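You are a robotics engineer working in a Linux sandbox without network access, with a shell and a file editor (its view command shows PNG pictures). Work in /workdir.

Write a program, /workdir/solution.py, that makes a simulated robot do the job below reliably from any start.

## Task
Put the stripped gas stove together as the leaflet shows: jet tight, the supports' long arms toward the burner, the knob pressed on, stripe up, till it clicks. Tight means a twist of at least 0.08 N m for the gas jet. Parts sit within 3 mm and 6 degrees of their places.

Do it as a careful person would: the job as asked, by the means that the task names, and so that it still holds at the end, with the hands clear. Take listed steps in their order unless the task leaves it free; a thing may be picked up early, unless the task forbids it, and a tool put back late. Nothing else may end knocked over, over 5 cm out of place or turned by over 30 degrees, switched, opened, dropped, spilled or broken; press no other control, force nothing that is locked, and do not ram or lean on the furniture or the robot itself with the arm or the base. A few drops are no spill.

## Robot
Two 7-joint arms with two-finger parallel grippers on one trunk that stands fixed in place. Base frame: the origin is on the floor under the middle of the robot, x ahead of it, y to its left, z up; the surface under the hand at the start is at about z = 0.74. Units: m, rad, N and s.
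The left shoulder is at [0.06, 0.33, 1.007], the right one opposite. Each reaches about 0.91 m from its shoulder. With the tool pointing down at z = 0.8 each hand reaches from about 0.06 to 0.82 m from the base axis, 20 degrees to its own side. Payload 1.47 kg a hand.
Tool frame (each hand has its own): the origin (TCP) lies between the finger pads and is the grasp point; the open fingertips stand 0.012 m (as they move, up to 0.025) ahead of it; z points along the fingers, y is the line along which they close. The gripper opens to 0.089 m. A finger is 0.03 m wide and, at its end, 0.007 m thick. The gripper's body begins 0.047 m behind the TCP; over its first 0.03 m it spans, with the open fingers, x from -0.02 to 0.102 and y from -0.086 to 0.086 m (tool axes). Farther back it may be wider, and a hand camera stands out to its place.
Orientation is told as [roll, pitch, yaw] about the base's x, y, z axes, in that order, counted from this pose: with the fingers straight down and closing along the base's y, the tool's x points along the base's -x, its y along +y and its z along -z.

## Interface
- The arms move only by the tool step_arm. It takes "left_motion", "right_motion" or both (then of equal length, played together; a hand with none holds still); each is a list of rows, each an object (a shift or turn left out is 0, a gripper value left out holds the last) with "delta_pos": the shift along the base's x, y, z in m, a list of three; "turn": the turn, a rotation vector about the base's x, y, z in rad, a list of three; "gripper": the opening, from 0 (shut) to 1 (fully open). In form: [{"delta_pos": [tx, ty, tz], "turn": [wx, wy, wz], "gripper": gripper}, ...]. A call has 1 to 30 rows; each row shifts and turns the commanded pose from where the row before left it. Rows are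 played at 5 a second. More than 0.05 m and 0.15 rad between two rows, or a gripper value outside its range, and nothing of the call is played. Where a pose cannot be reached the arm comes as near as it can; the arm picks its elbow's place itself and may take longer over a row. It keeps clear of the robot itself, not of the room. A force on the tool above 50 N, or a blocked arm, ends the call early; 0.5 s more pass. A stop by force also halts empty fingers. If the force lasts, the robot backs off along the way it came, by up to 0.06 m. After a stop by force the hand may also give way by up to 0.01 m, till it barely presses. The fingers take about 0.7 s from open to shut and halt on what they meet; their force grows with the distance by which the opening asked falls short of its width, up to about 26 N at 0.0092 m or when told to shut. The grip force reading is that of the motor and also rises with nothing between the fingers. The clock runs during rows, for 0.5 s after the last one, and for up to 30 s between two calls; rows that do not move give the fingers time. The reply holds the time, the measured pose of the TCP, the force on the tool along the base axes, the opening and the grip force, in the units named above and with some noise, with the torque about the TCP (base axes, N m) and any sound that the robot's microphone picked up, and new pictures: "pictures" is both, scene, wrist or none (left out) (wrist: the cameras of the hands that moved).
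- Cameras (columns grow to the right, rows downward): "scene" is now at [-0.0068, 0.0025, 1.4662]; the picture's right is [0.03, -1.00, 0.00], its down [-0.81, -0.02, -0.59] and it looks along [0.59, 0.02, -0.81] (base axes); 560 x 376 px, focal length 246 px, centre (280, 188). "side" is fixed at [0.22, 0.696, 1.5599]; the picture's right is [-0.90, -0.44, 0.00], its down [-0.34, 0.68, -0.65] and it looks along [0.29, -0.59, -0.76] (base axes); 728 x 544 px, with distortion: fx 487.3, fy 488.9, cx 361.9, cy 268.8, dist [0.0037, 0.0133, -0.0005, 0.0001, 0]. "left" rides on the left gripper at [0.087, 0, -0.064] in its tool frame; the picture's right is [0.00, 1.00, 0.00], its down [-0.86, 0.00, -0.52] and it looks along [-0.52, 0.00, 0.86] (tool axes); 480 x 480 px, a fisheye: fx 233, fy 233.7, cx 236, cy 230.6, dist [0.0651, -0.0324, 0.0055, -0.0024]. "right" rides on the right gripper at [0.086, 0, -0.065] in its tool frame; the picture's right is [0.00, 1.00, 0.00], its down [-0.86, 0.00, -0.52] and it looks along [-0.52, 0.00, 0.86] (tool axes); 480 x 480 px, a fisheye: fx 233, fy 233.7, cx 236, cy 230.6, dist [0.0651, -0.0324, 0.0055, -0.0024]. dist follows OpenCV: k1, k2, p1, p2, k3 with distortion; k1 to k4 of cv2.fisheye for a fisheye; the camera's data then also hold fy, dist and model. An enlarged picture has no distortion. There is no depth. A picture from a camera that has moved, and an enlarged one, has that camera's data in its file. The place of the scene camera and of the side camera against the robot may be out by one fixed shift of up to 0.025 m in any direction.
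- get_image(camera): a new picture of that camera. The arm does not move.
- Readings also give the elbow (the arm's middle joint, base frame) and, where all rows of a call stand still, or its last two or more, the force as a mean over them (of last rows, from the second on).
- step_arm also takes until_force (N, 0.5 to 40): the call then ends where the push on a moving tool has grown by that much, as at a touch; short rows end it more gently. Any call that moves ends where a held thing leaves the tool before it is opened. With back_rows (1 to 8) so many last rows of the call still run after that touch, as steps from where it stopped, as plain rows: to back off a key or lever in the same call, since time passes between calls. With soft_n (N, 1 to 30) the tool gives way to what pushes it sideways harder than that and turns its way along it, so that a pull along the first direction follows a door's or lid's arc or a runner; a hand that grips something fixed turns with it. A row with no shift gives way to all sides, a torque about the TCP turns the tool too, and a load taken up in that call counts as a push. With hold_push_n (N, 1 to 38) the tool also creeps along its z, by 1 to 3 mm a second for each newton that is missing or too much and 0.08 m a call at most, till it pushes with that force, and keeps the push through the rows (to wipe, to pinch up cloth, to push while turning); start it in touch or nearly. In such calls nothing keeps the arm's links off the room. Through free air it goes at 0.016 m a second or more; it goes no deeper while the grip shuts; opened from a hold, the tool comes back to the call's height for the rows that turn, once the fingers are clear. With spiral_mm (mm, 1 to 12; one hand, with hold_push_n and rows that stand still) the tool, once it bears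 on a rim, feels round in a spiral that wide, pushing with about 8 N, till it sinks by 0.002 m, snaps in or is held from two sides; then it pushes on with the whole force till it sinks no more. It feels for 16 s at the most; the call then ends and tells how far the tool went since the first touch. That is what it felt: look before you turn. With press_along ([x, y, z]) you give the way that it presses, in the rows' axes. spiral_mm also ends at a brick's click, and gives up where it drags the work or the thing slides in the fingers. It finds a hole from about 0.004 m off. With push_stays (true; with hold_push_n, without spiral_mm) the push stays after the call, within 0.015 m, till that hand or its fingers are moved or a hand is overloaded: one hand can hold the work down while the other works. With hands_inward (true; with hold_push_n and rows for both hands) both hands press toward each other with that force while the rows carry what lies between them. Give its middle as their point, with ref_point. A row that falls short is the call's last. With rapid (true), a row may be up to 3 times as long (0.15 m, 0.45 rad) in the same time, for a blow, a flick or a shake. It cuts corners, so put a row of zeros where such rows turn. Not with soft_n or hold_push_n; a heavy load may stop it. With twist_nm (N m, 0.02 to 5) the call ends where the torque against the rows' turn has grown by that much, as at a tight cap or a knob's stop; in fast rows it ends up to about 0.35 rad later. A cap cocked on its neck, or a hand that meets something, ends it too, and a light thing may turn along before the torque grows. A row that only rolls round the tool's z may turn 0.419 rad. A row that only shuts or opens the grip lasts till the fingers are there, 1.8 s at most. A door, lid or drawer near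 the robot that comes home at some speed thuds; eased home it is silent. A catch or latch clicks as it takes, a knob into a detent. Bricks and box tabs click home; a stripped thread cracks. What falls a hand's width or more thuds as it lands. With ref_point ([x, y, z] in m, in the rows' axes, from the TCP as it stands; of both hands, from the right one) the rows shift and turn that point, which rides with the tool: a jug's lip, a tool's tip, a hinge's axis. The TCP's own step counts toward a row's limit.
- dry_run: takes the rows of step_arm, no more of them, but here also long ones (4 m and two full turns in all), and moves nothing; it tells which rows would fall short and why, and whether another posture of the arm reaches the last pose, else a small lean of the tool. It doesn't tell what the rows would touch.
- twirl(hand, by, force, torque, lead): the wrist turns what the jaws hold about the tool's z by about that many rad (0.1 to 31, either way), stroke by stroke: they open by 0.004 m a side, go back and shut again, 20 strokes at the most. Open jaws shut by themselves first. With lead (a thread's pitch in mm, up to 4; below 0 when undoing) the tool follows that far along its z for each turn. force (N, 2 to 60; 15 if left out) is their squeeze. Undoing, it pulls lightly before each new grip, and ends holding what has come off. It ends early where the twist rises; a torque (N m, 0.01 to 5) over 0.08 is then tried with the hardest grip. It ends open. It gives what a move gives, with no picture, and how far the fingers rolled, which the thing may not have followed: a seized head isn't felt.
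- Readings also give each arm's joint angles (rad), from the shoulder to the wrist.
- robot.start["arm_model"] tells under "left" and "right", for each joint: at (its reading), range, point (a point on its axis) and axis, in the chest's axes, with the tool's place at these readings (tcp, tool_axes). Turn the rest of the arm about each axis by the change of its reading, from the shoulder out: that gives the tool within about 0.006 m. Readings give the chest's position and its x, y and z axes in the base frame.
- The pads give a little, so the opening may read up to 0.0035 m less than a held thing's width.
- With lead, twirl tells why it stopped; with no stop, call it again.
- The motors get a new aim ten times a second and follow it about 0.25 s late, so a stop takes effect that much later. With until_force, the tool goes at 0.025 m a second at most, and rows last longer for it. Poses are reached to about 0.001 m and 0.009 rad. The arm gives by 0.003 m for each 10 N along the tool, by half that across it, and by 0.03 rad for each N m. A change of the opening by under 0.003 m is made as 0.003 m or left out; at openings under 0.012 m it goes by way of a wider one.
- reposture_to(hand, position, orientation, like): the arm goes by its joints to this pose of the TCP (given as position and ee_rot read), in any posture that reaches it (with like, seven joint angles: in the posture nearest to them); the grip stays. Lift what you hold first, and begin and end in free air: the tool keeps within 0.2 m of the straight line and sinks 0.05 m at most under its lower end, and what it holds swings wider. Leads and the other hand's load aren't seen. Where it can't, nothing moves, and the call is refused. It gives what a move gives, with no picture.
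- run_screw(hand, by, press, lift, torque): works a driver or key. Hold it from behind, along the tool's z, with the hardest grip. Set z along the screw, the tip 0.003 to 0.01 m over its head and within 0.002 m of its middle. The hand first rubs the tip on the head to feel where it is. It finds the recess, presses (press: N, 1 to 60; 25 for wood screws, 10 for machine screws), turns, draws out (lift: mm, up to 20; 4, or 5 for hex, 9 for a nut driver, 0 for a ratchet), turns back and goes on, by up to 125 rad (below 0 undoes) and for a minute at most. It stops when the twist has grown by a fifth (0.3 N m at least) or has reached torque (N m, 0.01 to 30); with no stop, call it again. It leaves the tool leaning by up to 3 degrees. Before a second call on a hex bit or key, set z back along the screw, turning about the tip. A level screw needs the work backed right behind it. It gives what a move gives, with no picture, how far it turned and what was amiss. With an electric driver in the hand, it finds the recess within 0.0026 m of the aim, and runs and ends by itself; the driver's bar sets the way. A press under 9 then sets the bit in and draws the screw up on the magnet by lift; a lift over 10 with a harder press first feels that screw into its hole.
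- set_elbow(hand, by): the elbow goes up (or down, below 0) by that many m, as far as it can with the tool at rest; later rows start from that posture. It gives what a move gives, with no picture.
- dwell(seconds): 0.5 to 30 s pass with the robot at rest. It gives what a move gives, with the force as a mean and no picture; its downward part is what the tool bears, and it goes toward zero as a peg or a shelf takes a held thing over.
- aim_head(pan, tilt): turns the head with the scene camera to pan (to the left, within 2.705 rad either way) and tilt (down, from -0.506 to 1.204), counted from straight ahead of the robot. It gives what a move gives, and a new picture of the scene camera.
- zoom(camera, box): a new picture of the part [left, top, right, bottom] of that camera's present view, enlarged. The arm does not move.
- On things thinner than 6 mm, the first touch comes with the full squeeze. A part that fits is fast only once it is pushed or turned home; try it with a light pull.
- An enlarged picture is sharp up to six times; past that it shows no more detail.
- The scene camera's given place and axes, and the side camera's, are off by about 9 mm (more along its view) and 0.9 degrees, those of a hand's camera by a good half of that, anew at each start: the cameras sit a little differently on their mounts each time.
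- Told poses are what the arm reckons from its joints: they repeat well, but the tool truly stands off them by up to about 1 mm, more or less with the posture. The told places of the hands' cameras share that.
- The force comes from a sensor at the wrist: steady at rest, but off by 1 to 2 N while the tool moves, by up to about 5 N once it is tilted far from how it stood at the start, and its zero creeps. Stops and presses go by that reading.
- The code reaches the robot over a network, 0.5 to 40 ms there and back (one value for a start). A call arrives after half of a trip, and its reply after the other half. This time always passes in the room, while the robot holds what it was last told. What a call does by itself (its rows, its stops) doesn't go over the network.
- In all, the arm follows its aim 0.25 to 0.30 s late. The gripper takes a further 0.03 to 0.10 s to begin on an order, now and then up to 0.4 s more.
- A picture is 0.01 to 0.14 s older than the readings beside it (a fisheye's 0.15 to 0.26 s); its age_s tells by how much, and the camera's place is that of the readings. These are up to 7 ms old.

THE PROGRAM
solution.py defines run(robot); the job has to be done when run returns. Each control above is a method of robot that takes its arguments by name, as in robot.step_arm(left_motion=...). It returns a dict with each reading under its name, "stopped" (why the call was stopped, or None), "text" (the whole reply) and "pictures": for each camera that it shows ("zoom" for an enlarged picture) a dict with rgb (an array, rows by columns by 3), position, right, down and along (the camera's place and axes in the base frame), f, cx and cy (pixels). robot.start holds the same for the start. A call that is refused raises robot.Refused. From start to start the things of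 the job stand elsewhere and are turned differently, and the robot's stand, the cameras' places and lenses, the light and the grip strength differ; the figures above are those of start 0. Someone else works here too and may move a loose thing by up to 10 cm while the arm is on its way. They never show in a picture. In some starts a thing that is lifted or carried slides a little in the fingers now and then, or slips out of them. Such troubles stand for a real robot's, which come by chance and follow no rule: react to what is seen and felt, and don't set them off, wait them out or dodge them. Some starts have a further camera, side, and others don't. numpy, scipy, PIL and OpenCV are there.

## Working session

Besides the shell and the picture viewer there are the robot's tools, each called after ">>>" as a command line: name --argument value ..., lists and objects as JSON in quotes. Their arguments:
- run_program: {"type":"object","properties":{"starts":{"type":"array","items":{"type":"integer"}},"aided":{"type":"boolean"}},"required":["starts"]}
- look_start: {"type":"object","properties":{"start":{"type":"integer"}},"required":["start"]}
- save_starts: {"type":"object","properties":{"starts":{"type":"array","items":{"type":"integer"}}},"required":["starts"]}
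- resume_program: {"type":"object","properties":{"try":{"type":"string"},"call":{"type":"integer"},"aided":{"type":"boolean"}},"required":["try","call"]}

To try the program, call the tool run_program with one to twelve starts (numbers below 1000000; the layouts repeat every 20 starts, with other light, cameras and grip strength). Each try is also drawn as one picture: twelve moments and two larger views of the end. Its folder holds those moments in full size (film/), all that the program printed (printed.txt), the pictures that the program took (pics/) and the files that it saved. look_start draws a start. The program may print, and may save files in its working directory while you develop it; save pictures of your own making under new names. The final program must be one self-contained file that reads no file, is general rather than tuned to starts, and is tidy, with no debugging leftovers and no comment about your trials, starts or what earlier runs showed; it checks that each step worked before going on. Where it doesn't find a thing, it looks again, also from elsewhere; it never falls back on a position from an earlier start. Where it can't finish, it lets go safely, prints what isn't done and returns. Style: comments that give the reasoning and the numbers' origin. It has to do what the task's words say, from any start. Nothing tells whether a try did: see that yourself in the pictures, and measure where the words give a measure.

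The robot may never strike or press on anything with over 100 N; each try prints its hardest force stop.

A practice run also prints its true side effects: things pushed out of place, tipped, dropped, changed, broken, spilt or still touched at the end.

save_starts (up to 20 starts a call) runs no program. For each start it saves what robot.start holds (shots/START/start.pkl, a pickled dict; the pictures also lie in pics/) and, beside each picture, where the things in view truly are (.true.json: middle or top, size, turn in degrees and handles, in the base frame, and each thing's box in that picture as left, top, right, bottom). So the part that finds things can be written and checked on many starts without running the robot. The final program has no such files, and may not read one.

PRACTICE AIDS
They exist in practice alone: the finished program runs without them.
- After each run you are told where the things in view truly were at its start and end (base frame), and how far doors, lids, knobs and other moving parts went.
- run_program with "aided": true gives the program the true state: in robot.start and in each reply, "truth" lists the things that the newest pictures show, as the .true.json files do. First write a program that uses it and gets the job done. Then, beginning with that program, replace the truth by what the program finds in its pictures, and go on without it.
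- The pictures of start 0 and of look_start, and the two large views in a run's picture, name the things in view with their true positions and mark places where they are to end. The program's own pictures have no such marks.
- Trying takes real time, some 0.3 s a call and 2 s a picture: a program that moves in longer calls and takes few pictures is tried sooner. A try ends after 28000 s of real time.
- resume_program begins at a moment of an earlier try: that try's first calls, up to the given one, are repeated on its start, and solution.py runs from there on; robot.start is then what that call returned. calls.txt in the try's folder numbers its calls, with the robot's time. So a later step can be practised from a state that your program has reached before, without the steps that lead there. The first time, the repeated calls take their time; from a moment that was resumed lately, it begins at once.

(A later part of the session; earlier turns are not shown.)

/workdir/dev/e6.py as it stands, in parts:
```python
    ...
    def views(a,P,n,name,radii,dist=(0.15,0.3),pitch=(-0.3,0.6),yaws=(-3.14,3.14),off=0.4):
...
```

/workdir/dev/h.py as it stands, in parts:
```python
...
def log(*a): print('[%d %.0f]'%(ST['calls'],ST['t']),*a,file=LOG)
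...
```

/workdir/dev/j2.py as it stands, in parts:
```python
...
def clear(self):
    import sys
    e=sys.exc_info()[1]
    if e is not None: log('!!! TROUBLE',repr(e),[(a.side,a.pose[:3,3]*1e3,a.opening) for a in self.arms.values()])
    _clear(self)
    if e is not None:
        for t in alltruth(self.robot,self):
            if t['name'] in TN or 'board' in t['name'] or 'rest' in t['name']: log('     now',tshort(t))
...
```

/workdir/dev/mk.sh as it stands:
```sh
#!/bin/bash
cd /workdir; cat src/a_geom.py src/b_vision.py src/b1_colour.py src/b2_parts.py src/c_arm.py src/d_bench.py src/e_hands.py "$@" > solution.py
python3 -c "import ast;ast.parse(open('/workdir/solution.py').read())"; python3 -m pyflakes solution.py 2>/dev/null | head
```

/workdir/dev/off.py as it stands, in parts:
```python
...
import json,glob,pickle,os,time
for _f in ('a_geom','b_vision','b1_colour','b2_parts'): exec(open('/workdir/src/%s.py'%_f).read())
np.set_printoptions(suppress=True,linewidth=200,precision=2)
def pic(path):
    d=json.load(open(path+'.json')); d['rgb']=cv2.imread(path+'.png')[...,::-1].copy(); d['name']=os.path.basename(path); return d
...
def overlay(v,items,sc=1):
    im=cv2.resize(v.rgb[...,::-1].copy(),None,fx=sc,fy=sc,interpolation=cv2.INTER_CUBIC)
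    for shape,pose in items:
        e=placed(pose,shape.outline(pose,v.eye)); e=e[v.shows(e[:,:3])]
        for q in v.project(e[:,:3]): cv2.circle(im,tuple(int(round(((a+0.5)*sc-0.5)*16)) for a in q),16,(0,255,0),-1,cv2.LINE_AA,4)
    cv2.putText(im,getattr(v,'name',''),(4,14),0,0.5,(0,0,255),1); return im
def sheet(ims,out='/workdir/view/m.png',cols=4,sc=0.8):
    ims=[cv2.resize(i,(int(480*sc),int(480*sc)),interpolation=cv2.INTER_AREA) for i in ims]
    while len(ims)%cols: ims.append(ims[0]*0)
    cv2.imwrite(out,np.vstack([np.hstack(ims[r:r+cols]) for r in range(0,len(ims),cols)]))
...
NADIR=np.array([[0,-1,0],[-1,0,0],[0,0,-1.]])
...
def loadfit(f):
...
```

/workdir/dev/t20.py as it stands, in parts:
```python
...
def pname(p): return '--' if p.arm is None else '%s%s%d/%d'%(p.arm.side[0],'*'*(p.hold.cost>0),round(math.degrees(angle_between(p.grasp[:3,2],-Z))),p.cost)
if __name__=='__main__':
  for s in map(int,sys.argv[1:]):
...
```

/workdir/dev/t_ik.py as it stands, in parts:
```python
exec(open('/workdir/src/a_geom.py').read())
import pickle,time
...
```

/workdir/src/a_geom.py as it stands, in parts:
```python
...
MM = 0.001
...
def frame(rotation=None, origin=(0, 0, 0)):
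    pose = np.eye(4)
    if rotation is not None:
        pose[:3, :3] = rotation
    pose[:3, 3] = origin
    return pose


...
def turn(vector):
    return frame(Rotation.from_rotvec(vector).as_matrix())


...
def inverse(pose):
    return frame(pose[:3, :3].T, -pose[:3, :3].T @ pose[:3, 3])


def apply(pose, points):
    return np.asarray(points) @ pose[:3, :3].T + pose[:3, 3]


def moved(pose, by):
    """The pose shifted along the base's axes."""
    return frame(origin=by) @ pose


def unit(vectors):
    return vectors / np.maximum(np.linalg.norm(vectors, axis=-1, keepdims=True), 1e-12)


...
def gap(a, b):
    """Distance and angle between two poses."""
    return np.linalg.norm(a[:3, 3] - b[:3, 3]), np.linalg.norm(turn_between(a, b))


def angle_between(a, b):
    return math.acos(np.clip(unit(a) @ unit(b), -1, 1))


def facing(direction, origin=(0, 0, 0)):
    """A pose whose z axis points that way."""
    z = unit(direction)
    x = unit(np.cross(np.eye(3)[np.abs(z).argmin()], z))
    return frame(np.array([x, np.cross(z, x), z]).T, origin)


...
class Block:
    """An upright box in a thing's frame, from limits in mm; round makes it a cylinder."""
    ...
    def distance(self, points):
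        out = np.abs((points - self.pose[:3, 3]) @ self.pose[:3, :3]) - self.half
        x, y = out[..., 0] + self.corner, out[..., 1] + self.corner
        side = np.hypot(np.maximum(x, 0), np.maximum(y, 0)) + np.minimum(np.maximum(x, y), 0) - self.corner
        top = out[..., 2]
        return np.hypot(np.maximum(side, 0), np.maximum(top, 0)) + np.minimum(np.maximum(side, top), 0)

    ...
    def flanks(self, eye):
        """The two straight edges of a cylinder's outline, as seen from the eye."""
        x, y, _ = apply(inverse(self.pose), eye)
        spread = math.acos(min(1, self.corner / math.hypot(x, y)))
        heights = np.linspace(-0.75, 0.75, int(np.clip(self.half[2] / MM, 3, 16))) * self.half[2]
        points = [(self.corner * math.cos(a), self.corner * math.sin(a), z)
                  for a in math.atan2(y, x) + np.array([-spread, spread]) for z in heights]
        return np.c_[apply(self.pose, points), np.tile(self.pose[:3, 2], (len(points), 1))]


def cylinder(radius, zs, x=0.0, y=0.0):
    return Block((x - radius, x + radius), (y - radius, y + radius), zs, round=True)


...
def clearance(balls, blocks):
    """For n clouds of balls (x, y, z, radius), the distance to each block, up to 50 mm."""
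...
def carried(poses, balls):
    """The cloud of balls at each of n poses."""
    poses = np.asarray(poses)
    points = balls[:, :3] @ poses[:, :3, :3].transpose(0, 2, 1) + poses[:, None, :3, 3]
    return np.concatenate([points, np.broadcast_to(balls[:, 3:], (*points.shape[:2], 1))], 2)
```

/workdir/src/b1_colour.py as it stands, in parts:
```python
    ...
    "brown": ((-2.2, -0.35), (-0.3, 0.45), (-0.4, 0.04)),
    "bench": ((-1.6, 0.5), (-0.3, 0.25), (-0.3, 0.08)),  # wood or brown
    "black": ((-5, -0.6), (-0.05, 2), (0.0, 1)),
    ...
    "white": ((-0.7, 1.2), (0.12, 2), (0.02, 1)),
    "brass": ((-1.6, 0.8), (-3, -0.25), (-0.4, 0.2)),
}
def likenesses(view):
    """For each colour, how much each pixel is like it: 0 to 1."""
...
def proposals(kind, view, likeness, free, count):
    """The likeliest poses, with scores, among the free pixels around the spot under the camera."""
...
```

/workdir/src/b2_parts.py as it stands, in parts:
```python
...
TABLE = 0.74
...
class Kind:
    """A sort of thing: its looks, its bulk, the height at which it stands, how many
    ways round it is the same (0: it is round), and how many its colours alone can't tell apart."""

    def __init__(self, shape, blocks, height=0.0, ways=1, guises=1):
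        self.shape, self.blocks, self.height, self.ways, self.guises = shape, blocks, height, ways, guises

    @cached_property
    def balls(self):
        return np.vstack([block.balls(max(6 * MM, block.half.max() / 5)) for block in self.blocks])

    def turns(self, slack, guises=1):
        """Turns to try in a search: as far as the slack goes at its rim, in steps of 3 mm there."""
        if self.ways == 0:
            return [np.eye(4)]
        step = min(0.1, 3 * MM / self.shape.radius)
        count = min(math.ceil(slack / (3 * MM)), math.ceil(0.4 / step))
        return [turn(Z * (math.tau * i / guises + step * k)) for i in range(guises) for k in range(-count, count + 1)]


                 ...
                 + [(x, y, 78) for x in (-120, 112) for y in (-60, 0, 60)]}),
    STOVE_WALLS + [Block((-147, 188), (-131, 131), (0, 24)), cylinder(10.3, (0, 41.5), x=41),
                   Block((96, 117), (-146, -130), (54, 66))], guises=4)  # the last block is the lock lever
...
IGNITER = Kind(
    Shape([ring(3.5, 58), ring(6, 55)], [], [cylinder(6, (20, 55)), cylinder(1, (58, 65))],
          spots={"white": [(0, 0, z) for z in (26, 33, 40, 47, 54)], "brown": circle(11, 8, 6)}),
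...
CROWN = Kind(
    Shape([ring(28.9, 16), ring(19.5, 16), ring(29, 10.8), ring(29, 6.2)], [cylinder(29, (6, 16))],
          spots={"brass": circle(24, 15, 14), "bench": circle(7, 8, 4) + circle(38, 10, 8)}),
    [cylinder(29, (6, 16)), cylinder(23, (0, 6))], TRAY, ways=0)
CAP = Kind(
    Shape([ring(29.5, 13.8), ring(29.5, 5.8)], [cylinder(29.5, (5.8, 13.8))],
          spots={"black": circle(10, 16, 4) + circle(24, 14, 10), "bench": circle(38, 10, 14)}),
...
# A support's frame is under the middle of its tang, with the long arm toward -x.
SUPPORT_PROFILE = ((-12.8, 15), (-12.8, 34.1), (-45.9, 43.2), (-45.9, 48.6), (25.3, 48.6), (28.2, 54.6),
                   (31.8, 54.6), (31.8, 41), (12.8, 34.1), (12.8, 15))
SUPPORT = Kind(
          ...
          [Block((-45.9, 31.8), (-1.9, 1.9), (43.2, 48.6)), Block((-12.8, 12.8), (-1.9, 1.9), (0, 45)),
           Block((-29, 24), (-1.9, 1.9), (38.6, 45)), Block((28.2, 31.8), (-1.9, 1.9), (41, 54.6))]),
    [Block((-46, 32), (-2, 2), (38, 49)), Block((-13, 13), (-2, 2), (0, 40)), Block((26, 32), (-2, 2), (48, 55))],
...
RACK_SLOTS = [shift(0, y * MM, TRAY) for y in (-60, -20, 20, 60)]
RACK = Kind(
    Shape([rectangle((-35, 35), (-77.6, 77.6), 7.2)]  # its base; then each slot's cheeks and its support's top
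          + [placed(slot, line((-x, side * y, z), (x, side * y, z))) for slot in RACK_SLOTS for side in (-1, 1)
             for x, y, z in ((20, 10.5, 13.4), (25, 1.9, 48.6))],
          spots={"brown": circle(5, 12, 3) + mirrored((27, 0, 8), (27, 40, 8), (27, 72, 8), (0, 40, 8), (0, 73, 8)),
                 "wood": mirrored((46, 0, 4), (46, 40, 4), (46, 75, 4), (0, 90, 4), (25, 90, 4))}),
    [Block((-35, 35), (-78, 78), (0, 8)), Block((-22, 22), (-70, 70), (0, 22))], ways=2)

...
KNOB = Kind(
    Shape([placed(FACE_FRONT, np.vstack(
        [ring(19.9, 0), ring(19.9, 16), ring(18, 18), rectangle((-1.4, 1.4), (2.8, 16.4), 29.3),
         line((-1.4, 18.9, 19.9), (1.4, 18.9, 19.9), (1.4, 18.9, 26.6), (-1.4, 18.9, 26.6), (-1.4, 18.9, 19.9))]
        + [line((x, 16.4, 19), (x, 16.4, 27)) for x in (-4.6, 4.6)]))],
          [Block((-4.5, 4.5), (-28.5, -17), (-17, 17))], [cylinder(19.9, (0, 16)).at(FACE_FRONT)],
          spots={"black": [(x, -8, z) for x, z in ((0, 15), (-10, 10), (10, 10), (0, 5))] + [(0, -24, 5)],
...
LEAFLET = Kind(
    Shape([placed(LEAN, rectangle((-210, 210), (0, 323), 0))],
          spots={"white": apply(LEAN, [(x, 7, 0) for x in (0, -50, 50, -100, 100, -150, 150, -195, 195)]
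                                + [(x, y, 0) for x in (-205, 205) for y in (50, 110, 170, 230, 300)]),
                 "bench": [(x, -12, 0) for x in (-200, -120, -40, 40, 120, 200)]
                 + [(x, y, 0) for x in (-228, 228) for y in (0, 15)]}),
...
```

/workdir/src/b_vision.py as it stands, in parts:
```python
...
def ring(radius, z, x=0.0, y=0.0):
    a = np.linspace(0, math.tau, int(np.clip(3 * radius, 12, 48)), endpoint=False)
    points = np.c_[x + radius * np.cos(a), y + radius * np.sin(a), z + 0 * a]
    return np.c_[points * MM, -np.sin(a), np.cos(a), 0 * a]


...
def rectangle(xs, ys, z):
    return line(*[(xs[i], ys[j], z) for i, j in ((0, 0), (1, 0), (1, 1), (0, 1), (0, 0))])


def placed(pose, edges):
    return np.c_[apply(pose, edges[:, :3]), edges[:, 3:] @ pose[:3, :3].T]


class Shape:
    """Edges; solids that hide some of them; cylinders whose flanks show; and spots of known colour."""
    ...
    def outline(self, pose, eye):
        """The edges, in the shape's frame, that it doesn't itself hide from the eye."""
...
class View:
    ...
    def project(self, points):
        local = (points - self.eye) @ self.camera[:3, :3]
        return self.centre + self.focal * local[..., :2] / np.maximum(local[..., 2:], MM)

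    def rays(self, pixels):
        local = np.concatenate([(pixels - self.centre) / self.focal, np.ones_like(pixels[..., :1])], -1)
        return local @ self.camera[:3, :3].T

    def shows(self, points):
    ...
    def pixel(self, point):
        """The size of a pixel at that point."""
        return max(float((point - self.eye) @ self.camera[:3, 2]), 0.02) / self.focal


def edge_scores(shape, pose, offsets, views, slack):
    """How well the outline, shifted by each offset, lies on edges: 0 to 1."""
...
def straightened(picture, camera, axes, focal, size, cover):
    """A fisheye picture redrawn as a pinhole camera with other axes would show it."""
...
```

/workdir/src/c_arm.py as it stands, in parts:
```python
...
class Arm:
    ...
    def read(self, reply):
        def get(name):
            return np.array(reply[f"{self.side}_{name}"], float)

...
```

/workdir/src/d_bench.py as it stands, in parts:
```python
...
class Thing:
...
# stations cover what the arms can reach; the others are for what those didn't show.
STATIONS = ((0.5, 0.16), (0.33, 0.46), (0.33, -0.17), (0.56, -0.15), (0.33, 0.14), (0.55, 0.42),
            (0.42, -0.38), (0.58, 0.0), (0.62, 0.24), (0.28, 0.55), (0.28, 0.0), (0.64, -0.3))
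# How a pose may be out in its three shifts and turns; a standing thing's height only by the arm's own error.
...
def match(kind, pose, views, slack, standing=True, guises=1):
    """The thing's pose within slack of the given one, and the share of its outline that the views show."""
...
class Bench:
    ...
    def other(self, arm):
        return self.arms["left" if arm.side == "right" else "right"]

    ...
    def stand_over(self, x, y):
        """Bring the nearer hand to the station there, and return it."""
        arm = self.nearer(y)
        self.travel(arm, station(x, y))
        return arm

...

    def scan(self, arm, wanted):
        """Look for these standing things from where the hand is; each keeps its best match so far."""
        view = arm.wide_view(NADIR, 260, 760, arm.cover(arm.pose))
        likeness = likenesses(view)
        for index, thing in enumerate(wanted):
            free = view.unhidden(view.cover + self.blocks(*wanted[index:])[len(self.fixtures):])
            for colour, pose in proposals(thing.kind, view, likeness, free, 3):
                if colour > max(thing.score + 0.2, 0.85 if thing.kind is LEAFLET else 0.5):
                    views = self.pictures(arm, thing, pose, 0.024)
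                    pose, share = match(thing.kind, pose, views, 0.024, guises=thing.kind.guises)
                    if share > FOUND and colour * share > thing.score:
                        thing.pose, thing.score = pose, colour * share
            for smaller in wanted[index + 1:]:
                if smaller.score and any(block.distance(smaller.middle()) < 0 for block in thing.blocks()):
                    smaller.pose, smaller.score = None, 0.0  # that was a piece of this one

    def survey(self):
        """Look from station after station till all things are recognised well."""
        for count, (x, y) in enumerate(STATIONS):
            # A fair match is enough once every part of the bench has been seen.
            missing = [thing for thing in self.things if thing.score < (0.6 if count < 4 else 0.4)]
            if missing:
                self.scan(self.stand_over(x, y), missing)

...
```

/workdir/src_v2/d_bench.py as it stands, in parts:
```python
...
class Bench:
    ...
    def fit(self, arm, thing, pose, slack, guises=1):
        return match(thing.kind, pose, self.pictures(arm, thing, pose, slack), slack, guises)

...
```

```bash
cd /workdir; ls runs/026_start211/pics | grep "left.png" | head -12 | tr '\n' ' '; cat > /tmp/t.py <<'E'
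exec(open('/workdir/dev/off.py').read())
d='/workdir/runs/026_start211/pics/'
ims=[]
for f in sorted(glob.glob(d+'*_left.png'))[1:12]:
    p=pic(f[:-4]); cam=frame(np.array([p['right'],p['down'],p['along']]).T,p['position'])
    if cam[1,3]<0.4: continue
    v=straightened(p,cam,NADIR,260,760,[]); L=likenesses(v)
    print(p['name'],cam[:3,3],[(round(c,2),q[:2,3].round(3).tolist()) for c,q in proposals(CROWN,v,L,v.valid,2)])
    u=v.project(np.array([0.264,0.63,0.76])).astype(int); sl=np.s_[u[1]-60:u[1]+60,u[0]-60:u[0]+60]
    if len(ims)<4: ims+=[v.rgb[sl][...,::-1],np.dstack([L['brass'][sl],L['bench'][sl],L['wood'][sl]]).__mul__(255).astype(np.uint8)]
sheet(ims,sc=0.5)
E
python3 /tmp/t.py
```

```text
000_left.png 039_left.png 040_left.png 042_left.png 054_left.png 085_left.png 091_left.png 119_left.png 125_left.png 054_left [0.37 0.46 1.18] [(0.25, [0.263, 0.629]), (0.19, [0.57, 0.18])]
091_left [0.59 0.42 1.18] [(0.21, [0.501, 0.139]), (0.19, [0.469, 0.139])]
125_left [0.32 0.55 1.18] [(0.46, [0.263, 0.632]), (0.26, [0.373, 0.414])]
```

View /workdir/view/m.png

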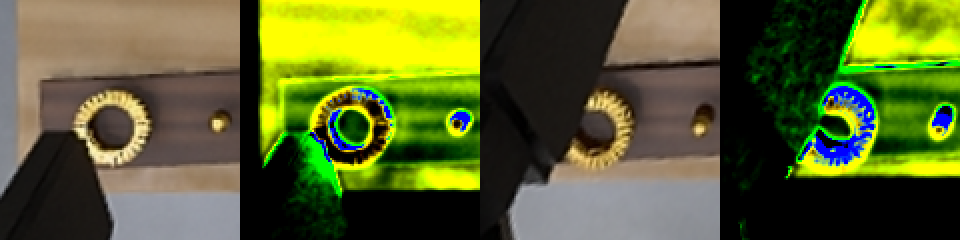

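```bash
cd /workdir; cat > /tmp/t.py <<'E'
exec(open('/workdir/dev/off.py').read())
def feats(view):
    rgb = cv2.GaussianBlur(view.rgb.astype(np.float32), (0, 0), 0.7)
    r, g, b = np.moveaxis(rgb, 2, 0)
    woody = rgb[view.valid & (b > 0.35 * r) & (b < 0.75 * r) & (g > 0.68 * r) & (g < 0.98 * r) & (r > 60)]
    wood = np.median(woody[woody[:, 0] >= np.percentile(woody[:, 0], 30)], 0)
    r, g, b = np.moveaxis(np.log((rgb + 6) / (wood + 6)), 2, 0)
    return np.dstack([(r+g+b)/3,b-r,g-r]),wood
d='/workdir/runs/026_start211/pics/'
p=pic(d+'054_left'); cam=frame(np.array([p['right'],p['down'],p['along']]).T,p['position'])
v=straightened(p,cam,NADIR,260,760,[]); F,w=feats(v); print(w)
for c,sp in CROWN.shape.spots.items():
    u=v.project(sp+[0.263,0.629,0.748]).round().astype(int); print(c); print(F[u[:,1],u[:,0]].T)
E
python3 /tmp/t.py
```

```text
[138.74 112.89  80.71]
brass
[[ 0.33  0.42  0.32 -1.9  -0.58 -1.51  0.54  0.59  0.39 -0.43 -0.63 -0.86 -0.25  0.02]
 [-0.22 -0.08 -0.22 -0.68 -0.38 -1.18  0.1   0.12  0.09 -0.19 -0.37 -0.69 -0.18 -0.39]
 [ 0.06  0.11  0.05 -0.38 -0.04 -0.24  0.12  0.12  0.12  0.01 -0.01 -0.1   0.06  0.01]]
bench
[[-0.35 -0.44 -0.47  0.09 -0.7  -0.09 -1.18 -0.27 -0.05 -0.29 -0.37 -0.63]
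 [ 0.31  0.32  0.1   0.02  0.05  0.04 -0.4   0.02  0.24  0.26  0.27  0.11]
 [ 0.03  0.03  0.04  0.08 -0.06  0.03 -0.   -0.02  0.04  0.01  0.01 -0.04]]
```

```bash
cd /workdir; python3 - <<'E'
def sub(f,a,b):
    s=open(f).read(); assert a in s,(f,a); open(f,'w').write(s.replace(a,b,1))
k='/workdir/src/b1_colour.py'
sub(k,'"bench": ((-1.6, 0.5), (-0.3, 0.25), (-0.3, 0.08))','"bench": ((-1.6, 0.5), (-0.3, 0.33), (-0.3, 0.08))')
sub(k,'"brass": ((-1.6, 0.8), (-3, -0.25), (-0.4, 0.2))','"brass": ((-1.8, 0.8), (-3, -0.2), (-0.4, 0.2))')
d='/workdir/src/d_bench.py'
sub(d,"def scan(self, arm, wanted):","def scan(self, arm, wanted, least):")
sub(d,'''each keeps its best match so far."""''','''each keeps its best match so far.
        Only where the colours are at least so likely is a sharp picture taken."""''')
sub(d,"if colour > max(thing.score + 0.2, 0.85 if thing.kind is LEAFLET else 0.5):","if colour > max((thing.score + 0.12) ** 2, 0.85 if thing.kind is LEAFLET else least):")
sub(d,"colour * share > thing.score:","share * colour ** 0.5 > thing.score:")
sub(d,"thing.pose, thing.score = pose, colour * share","thing.pose, thing.score = pose, share * colour ** 0.5")
sub(d,'''            # A fair match is enough once every part of the bench has been seen.
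            missing = [thing for thing in self.things if thing.score < (0.6 if count < 4 else 0.4)]
            if missing:
                self.scan(self.stand_over(x, y), missing)''','''            # Once all the bench has been seen, a fair match will do, and colours that glare has bleached.
            enough, least = (0.65, 0.5) if count < 4 else (0.45, 0.22)
            missing = [thing for thing in self.things if thing.score < enough]
            if missing:
                self.scan(self.stand_over(x, y), missing, least)''')
sub(d,"(0.62, 0.24), (0.28, 0.55), (0.28, 0.0), (0.64, -0.3))","(0.62, 0.24), (0.2, 0.55), (0.2, 0.0), (0.64, -0.3))")
sub(d,"(0.33, 0.14), (0.55, 0.42),\n","(0.22, 0.38), (0.55, 0.42),\n")
p='/workdir/src/b2_parts.py'
sub(p,"Shape([ring(3.5, 58), ring(6, 55)], [],","Shape([ring(3.5, 58), ring(6, 55), ring(5.8, 0.6)], [cylinder(6, (0, 20))],")
sub(p,"ring(29, 6.2)], [cylinder(29, (6, 16))],","ring(29, 6.2), ring(22.7, 0), ring(19.5, 0)],\n          [cylinder(23, (0, 6))], [cylinder(29, (6, 16))],")
sub(p,"Shape([ring(29.5, 13.8), ring(29.5, 5.8)], [cylinder(29.5, (5.8, 13.8))],","Shape([ring(29.5, 13.8), ring(29.5, 5.8), ring(17.5, 0)], [cylinder(17.5, (0, 6))], [cylinder(29.5, (5.8, 13.8))],")
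sub(p,"((-12.8, 15), (-12.8, 34.1)","((-12.8, 0), (-12.8, 34.1)")
sub(p,"(12.8, 34.1), (12.8, 15))","(12.8, 34.1), (12.8, 0), (-12.8, 0))")
sub(p,"[ring(19.9, 0), ring(19.9, 16), ring(18, 18),","[ring(19.9, 0), ring(5, 0), ring(19.9, 16), ring(18, 18),")
sub(p,"for x in (-4.6, 4.6)]))],","for x in (-4.6, 4.6)]\n        + [rectangle((-4.2, 4.2), (-18.2, 18.2), 28.4)]))],")
sub(p,"        self.shape, self.blocks, self.height, self.ways, self.guises = shape, blocks, height, ways, guises\n","        self.shape, self.blocks, self.height, self.ways, self.guises = shape, blocks, height, ways, guises\n        self.colour = next(iter(shape.spots))  # its own colour is named first\n")
sub(p,"Block((28.2, 31.8), (-1.9, 1.9), (41, 54.6))]),","Block((28.2, 31.8), (-1.9, 1.9), (41, 54.6))],\n          spots={\"black\": [(0, 0, 8), (-6, 0, 20), (6, 0, 20), (0, 0, 32), (-20, 0, 43), (0, 0, 43), (20, 0, 43), (-36, 0, 45)]}),")
E
cat > src/b3_fallen.py <<'E'


# ---------------------------------------------------------------------------
# Recognising a part that has fallen: its outline in every attitude is slid over
# one picture, and two more pictures tell how far off it is and which match is true.
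# ---------------------------------------------------------------------------

SPOT = 85 * MM  # how far from the middle of those pictures it may lie


def sightings(kind, view, likeness, depth):
    """For each attitude, the score and the pose of its best match at that depth."""
    shape = kind.shape
    cell = shape.radius / 14  # the turns below move its rim by at most a cell or two
    scale = depth / view.focal / cell
    layers = [np.maximum(0, 1 - (distance * scale / 1.7) ** 2) for distance in view.edge_distance] + [likeness]
    layers = [cv2.resize(layer, None, fx=scale, fy=scale, interpolation=cv2.INTER_AREA) for layer in layers]
    size = len(layers[0]) - 24
    windows = np.lib.stride_tricks.sliding_window_view(
        np.pad(np.rint(np.array(layers) * 6).astype(np.uint8), ((0, 0), (5, 5), (5, 5))), (size, size), (1, 2))
    if kind.ways == 0:
        sides = [(math.sin(a), 0, math.cos(a)) for a in np.linspace(0, math.pi, 17)]
    else:  # evenly spread by the golden angle
        sides = [(math.sqrt(1 - z * z) * math.cos(2.4 * k), math.sqrt(1 - z * z) * math.sin(2.4 * k), z)
                 for k, z in enumerate(np.linspace(-1, 1, 160))]
    for side in sides:
        attitude = inverse(facing(-np.array(side), shape.middle))
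        edges = placed(attitude, shape.outline(attitude, -Z * depth))
        edges = edges[np.linalg.norm(edges[:, 3:5], axis=1) > 0.4]
        edges = edges[np.linspace(0, len(edges) - 1, 40).astype(int)]
        points = np.vstack([edges[:, :3], apply(attitude, shape.spots[kind.colour])])
        cells = (points[:, 0] + 1j * points[:, 1]) / (1 + points[:, 2] / depth) / cell
        for roll in np.arange(36) * math.tau / 36:
            at = np.clip(np.rint((cells * np.exp(1j * roll)).view(float)).astype(int).reshape(-1, 2) + 17, 0, 34)
            bearing = np.rint((np.arctan2(edges[:, 4], edges[:, 3]) + roll) * 12 / math.pi + 6).astype(int) % 12
            score = windows[bearing, at[:40, 1], at[:40, 0]].sum(0, dtype=np.uint8) / 240
            score *= 0.5 + windows[12, at[40:, 1], at[40:, 0]].sum(0, dtype=np.uint8) / (12 * len(at[40:]))
            row, column = np.unravel_index(score.argmax(), score.shape)
            ray = view.rays((np.array([column, row]) + 12.5) / scale - 0.5)
            swing = np.cross(view.camera[:3, 2], unit(ray))
            yield score[row, column], frame(origin=view.eye + ray * depth) @ turn(swing) @ frame(view.camera[:3, :3]) @ turn(Z * roll) @ attitude


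def recognise(thing, views, blocks):
    """How likely it is that the views show the thing, and its pose."""
    kind, shape, eye = thing.kind, thing.kind.shape, views[0].eye
    colours = [likenesses(view)[kind.colour] for view in views]

    def likelihood(pose, share):
        """Edges count by their share, colour by half; it can't lie inside another thing or float."""
        if not -4 * MM < clearance(carried([pose], kind.balls), blocks).min() < 12 * MM:
            return 0.0
        spots, seen = apply(pose, shape.spots[kind.colour]), []
        for view, colour in zip(views, colours):
            columns, rows = view.project(spots[view.shows(spots)]).astype(int).T
            seen += list(colour[rows, columns])
        return share * (0.5 + 0.5 * np.mean(seen)) if seen else 0.0

    found = [sighting for height in (0.015, 0.07) for sighting in sightings(kind, views[0], colours[0], eye[2] - TABLE - height)]
    rated = []
    for _, pose in sorted(found, key=lambda sighting: -sighting[0])[:300]:
        ray = apply(pose, shape.middle) - eye
        offsets = (TABLE + np.arange(0, 0.12, 1.5 * MM) - eye[2] - ray[2])[:, None] * ray / ray[2]
        scores = edge_scores(shape, pose, offsets, views, shape.radius / 14)
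        rated.append((scores.max(), moved(pose, offsets[scores.argmax()])))
    tries = [] if thing.pose is None else [thing.pose]
    for _, pose in sorted(rated, key=lambda entry: -entry[0]):
        points = apply(pose, shape.edges[:, :3])
        if len(tries) < 10 and clearance(carried([pose], kind.balls), blocks).min() > -12 * MM and all(
                apart(kind, pose, other) > shape.radius / 4 for other in tries):
            tries.append(pose)
    fits = [match(kind, pose, views, max(4 * MM, shape.radius / 7), standing=False) for pose in tries]
    DEBUG.append([(likelihood(pose, share), share, pose) for pose, share in fits])
    return max([(likelihood(pose, share), pose) for pose, share in fits] + [(0.0, None)], key=lambda entry: entry[0])


def apart(kind, a, b):
    """How far the rim of a thing moves from one pose to the other."""
    angle = angle_between(a[:3, 2], b[:3, 2]) if kind.ways == 0 else gap(a, b)[1]
    return np.linalg.norm(apply(a, kind.shape.middle) - apply(b, kind.shape.middle)) + angle * kind.shape.radius


DEBUG = []
E
sed -i '/^SPOT = /d' src/d_bench.py; sed -i 's#src/b2_parts.py#src/b2_parts.py src/b3_fallen.py#' dev/mk.sh; sed -i "s/'b2_parts'):/'b2_parts','b3_fallen'):/" dev/off.py
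cat > dev/t22.py <<'E'
"offline: recognise on saved examinations"
import sys
exec(open('/workdir/dev/off.py').read())
for f in('c_arm','d_bench'): exec(open('/workdir/src/%s.py'%f).read())
def mkblocks(L):
    bl=[]
    for bp,h,co in L:
        b=Block((0,1),(0,1),(0,1)); b.pose,b.half,b.corner=bp,h,co; bl.append(b)
    return bl
def one(f):
    d=loadfit(f); k=globals()[d['kind']]; t=Thing('t',k); t.pose=d['pose']; t0=time.time()
    DEBUG.clear(); sc,p=recognise(t,d['views'],mkblocks(d['spread'])); s=''
    if p is not None and d['truth']:
        m=apply(p,k.shape.middle); u=min(d['truth'],key=lambda u:np.linalg.norm(u['centre']-m)); ax=-p[:3,1] if k is KNOB else p[:3,2]
        s='err %s tilt %.0f/%s'%(((m-u['centre'])*1e3).round(),math.degrees(angle_between(ax,Z)),u['tilt'])
    alt=' '.join('%.2f/%.2f'%e[:2] for e in sorted([e for e in DEBUG[-1] if p is None or apart(k,e[2],p)>0.004],key=lambda e:-e[0])[:2])
    print(d['views'][0].name,'%.2f'%sc,s,'|',alt,'%.0fs'%(time.time()-t0),flush=True)
    pickle.dump((sc,p),open(f.replace('/x_','/r_'),'wb'))
    ims=[]
    for v in d['views'][:NV]:
        im=overlay(v,[(k.shape,p)] if p is not None else [],2)
        if p is not None:
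            c=v.project(apply(p,k.shape.middle))*2; r=1.25*k.shape.radius/v.pixel(p[:3,3])*2
            im=cv2.getRectSubPix(im,(int(2*r),int(2*r)),tuple(map(float,c)))
        im=cv2.resize(im,(480,480)); cv2.putText(im,v.name,(4,24),0,0.9,(0,0,255),2); ims.append(im)
    return ims
NV=int(os.environ.get('NV',1))
if __name__=='__main__':
    import multiprocessing
    fs=[f for a in sys.argv[1:] for f in sorted(glob.glob(a))]
    with multiprocessing.get_context('fork').Pool(2) as P: ims=sum(P.map(one,fs,1),[])
    sheet(ims,cols=int(os.environ.get('COLS',5)),sc=0.5)
E
export OMP_NUM_THREADS=1; python3 dev/t22.py 'runs/025_start200/x_*'
```

```text
200_021_KNOB 0.67 err [ 1. -0. -1.] tilt 90/90 | 0.62/0.74 0.62/0.72 12s
200_024_SUPPORT 0.00 err [10.  3. 72.] tilt 37/34 | 0.00/0.72 0.00/0.75 12s
200_028_CAP 0.85 err [ 1. -0. -4.] tilt 5/165 | 0.85/0.87 0.85/0.86 6s
200_031_CUP 0.66 err [-1. -1.  1.] tilt 87/85 | 0.62/0.63 0.52/0.55 8s
200_034_CROWN 0.53 err [ 0.  0. -1.] tilt 88/90 | 0.38/0.39 0.37/0.39 7s
200_037_IGNITER 0.67 err [-3. -2. -2.] tilt 90/90 | 0.55/0.55 0.49/0.49 5s
200_040_JET 0.76 err [-0. -1. -1.] tilt 2/0 | 0.00/0.17 0.00/0.75 5s
200_043_SUPPORT 0.27 err [ 11. -65.  80.] tilt 57/90 | 0.00/0.12 0.00/0.00 10s
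200_046_SUPPORT 0.93 err [ 2.  0. -1.] tilt 90/90 | 0.00/0.20 0.00/0.80 12s<string>:204: RuntimeWarning: divide by zero encountered in scalar divide
<string>:204: RuntimeWarning: divide by zero encountered in scalar divide
```

View /workdir/view/m.png

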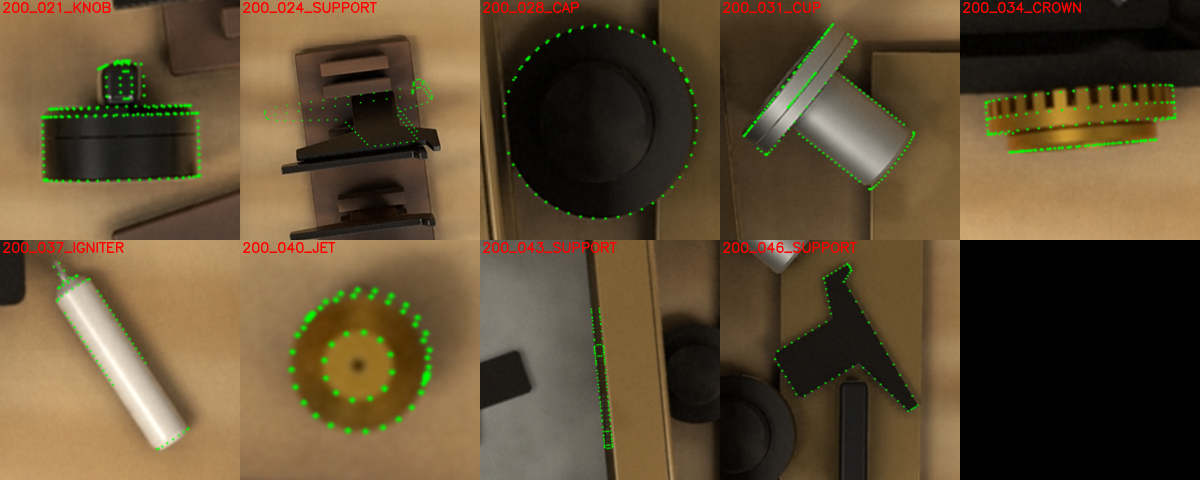

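```bash
cd /workdir; python3 - <<'E'
def sub(f,a,b):
    s=open(f).read(); assert a in s,(f,a); open(f,'w').write(s.replace(a,b,1))
p='/workdir/src/b2_parts.py'
sub(p,"Block((-147, 188), (-131, 131), (0, 24))","Block((-147, 188), (-131, 131), (0, 20))")
sub(p,"[Block((-35, 35), (-78, 78), (0, 8)), Block((-22, 22), (-70, 70), (0, 22))], ways=2)","[Block((-35, 35), (-78, 78), (0, 7))]\n    + [Block((-20, 20), (3 * side, 10 * side), (0, 13)).at(slot) for slot in RACK_SLOTS for side in (-1, 1)], ways=2)")
sub(p,'''    def turns(self''','''    @cached_property
    def core(self):
        """Points well inside it."""
        return np.vstack([(block.balls(block.half.max())[:, :3] + block.pose[:3, 3]) / 2 for block in self.blocks])

    def turns(self''')
f='/workdir/src/b3_fallen.py'
s=open(f).read()
a=s.index("def recognise"); b=s.index("def apart")
s=s[:a]+'''def recognise(thing, views, blocks):
    """The thing's pose, and the share of its outline that the views show; less where its colour isn't there."""
    kind, shape, eye = thing.kind, thing.kind.shape, views[0].eye
    colours = [likenesses(view)[kind.colour] for view in views]

    def possible(pose):
        """It neither floats nor lies within another thing."""
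        distances = np.min([block.distance(apply(pose, kind.core)) for block in blocks], 0)
        return (distances < 0).mean() < 0.3 and clearance(carried([pose], kind.balls), blocks).min() < 15 * MM

    def rated(pose, share):
        """Its evidence, its share and itself. Of two good matches, the one that explains more edges wins."""
        spots, seen, count = apply(pose, shape.spots[kind.colour]), [0.0], 0
        for view, colour in zip(views, colours):
            columns, rows = view.project(spots[view.shows(spots)]).astype(int).T
            seen += list(colour[rows, columns])
            count += view.shows(apply(pose, shape.outline(pose, view.eye)[:, :3])).sum()
        share *= possible(pose) * min(1, 0.4 + 1.2 * np.mean(seen)) * min(1, count / len(shape.edges))
        return (share - 0.3) * count, share, pose

    found = [sighting for height in (0.015, 0.07) for sighting in sightings(kind, views[0], colours[0], eye[2] - TABLE - height)]
    swept = []
    for _, pose in sorted(found, key=lambda sighting: -sighting[0])[:400]:
        ray = apply(pose, shape.middle) - eye
        offsets = (TABLE + np.arange(0, 0.12, 1.5 * MM) - eye[2] - ray[2])[:, None] * ray / ray[2]
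        scores = edge_scores(shape, pose, offsets, views, shape.radius / 14)
        swept.append((scores.max(), moved(pose, offsets[scores.argmax()])))
    tries = [] if thing.pose is None else [thing.pose]
    for _, pose in sorted(swept, key=lambda entry: -entry[0]):
        if len(tries) < 14 and all(apart(kind, pose, other) > shape.radius / 3 for other in tries) and possible(pose):
            tries.append(pose)
    fits = [rated(*match(kind, pose, views, max(4 * MM, shape.radius / 7), standing=False)) for pose in tries]
    DEBUG.append(fits)
    return max(fits + [(0, 0.0, None)], key=lambda fit: fit[0])[1:]


'''+s[b:]
open(f,'w').write(s)
sub('/workdir/dev/t22.py',"alt=' '.join('%.2f/%.2f'%e[:2] for e in sorted([e for e in DEBUG[-1] if p is None or apart(k,e[2],p)>0.004],key=lambda e:-e[0])[:2])","alt=' '.join('%.0f/%.2f@%.0f'%(*e[:2],apart(k,e[2],p)*1e3) for e in sorted([e for e in DEBUG[-1] if p is not None and (e[2] is p or apart(k,e[2],p)>0.004)],key=lambda e:-e[0])[:3])")
sub('/workdir/dev/t22.py',"def one(f):\n    d=loadfit(f);","""def fix(bl):
    out=[]
    for b in bl:
        h=np.round(b.half*1e3,1).tolist()
        if h==[167.5,131,12]: b.half=b.half-[0,0,0.002]; b.pose=moved(b.pose,-Z*0.002)
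        if h==[35,78,4]: out+=[x.at(moved(b.pose,-Z*0.004)) for x in RACK.blocks]
        elif h!=[22,70,11]: out.append(b)
    return out
def one(f):
    d=loadfit(f)
    for v in d['views']: v.cover=fix(v.cover)
    pass;""")
sub('/workdir/dev/t22.py',"mkblocks(d['spread'])","fix(mkblocks(d['spread']))")
sub('/workdir/src/b_vision.py',"spread = math.acos(min(1, self.corner / math.hypot(x, y)))","spread = 0") if False else None
sub('/workdir/src/a_geom.py',"math.acos(min(1, self.corner / math.hypot(x, y)))","math.acos(self.corner / max(self.corner, math.hypot(x, y)))")
E
export OMP_NUM_THREADS=1; NV=3 COLS=6 python3 dev/t22.py 'runs/025_start200/x_02*' 'runs/025_start200/x_043*'
```

```text
200_021_KNOB 0.73 err [ 1. -0. -1.] tilt 90/90 | 193/0.73@0 186/0.67@75 181/0.66@76 16s
200_024_SUPPORT 0.78 err [ 1. -0.  0.] tilt 4/5 | 92/0.78@0 52/0.55@24 51/0.56@153 17s
200_028_CAP 0.71 err [1. 0. 2.] tilt 175/165 | 129/0.71@0 128/0.70@5 114/0.88@94 8s
200_043_SUPPORT 0.69 err [ 0. -0. -4.] tilt 79/90 | 93/0.69@0 4/0.31@177 -3/0.29@204 17s
```

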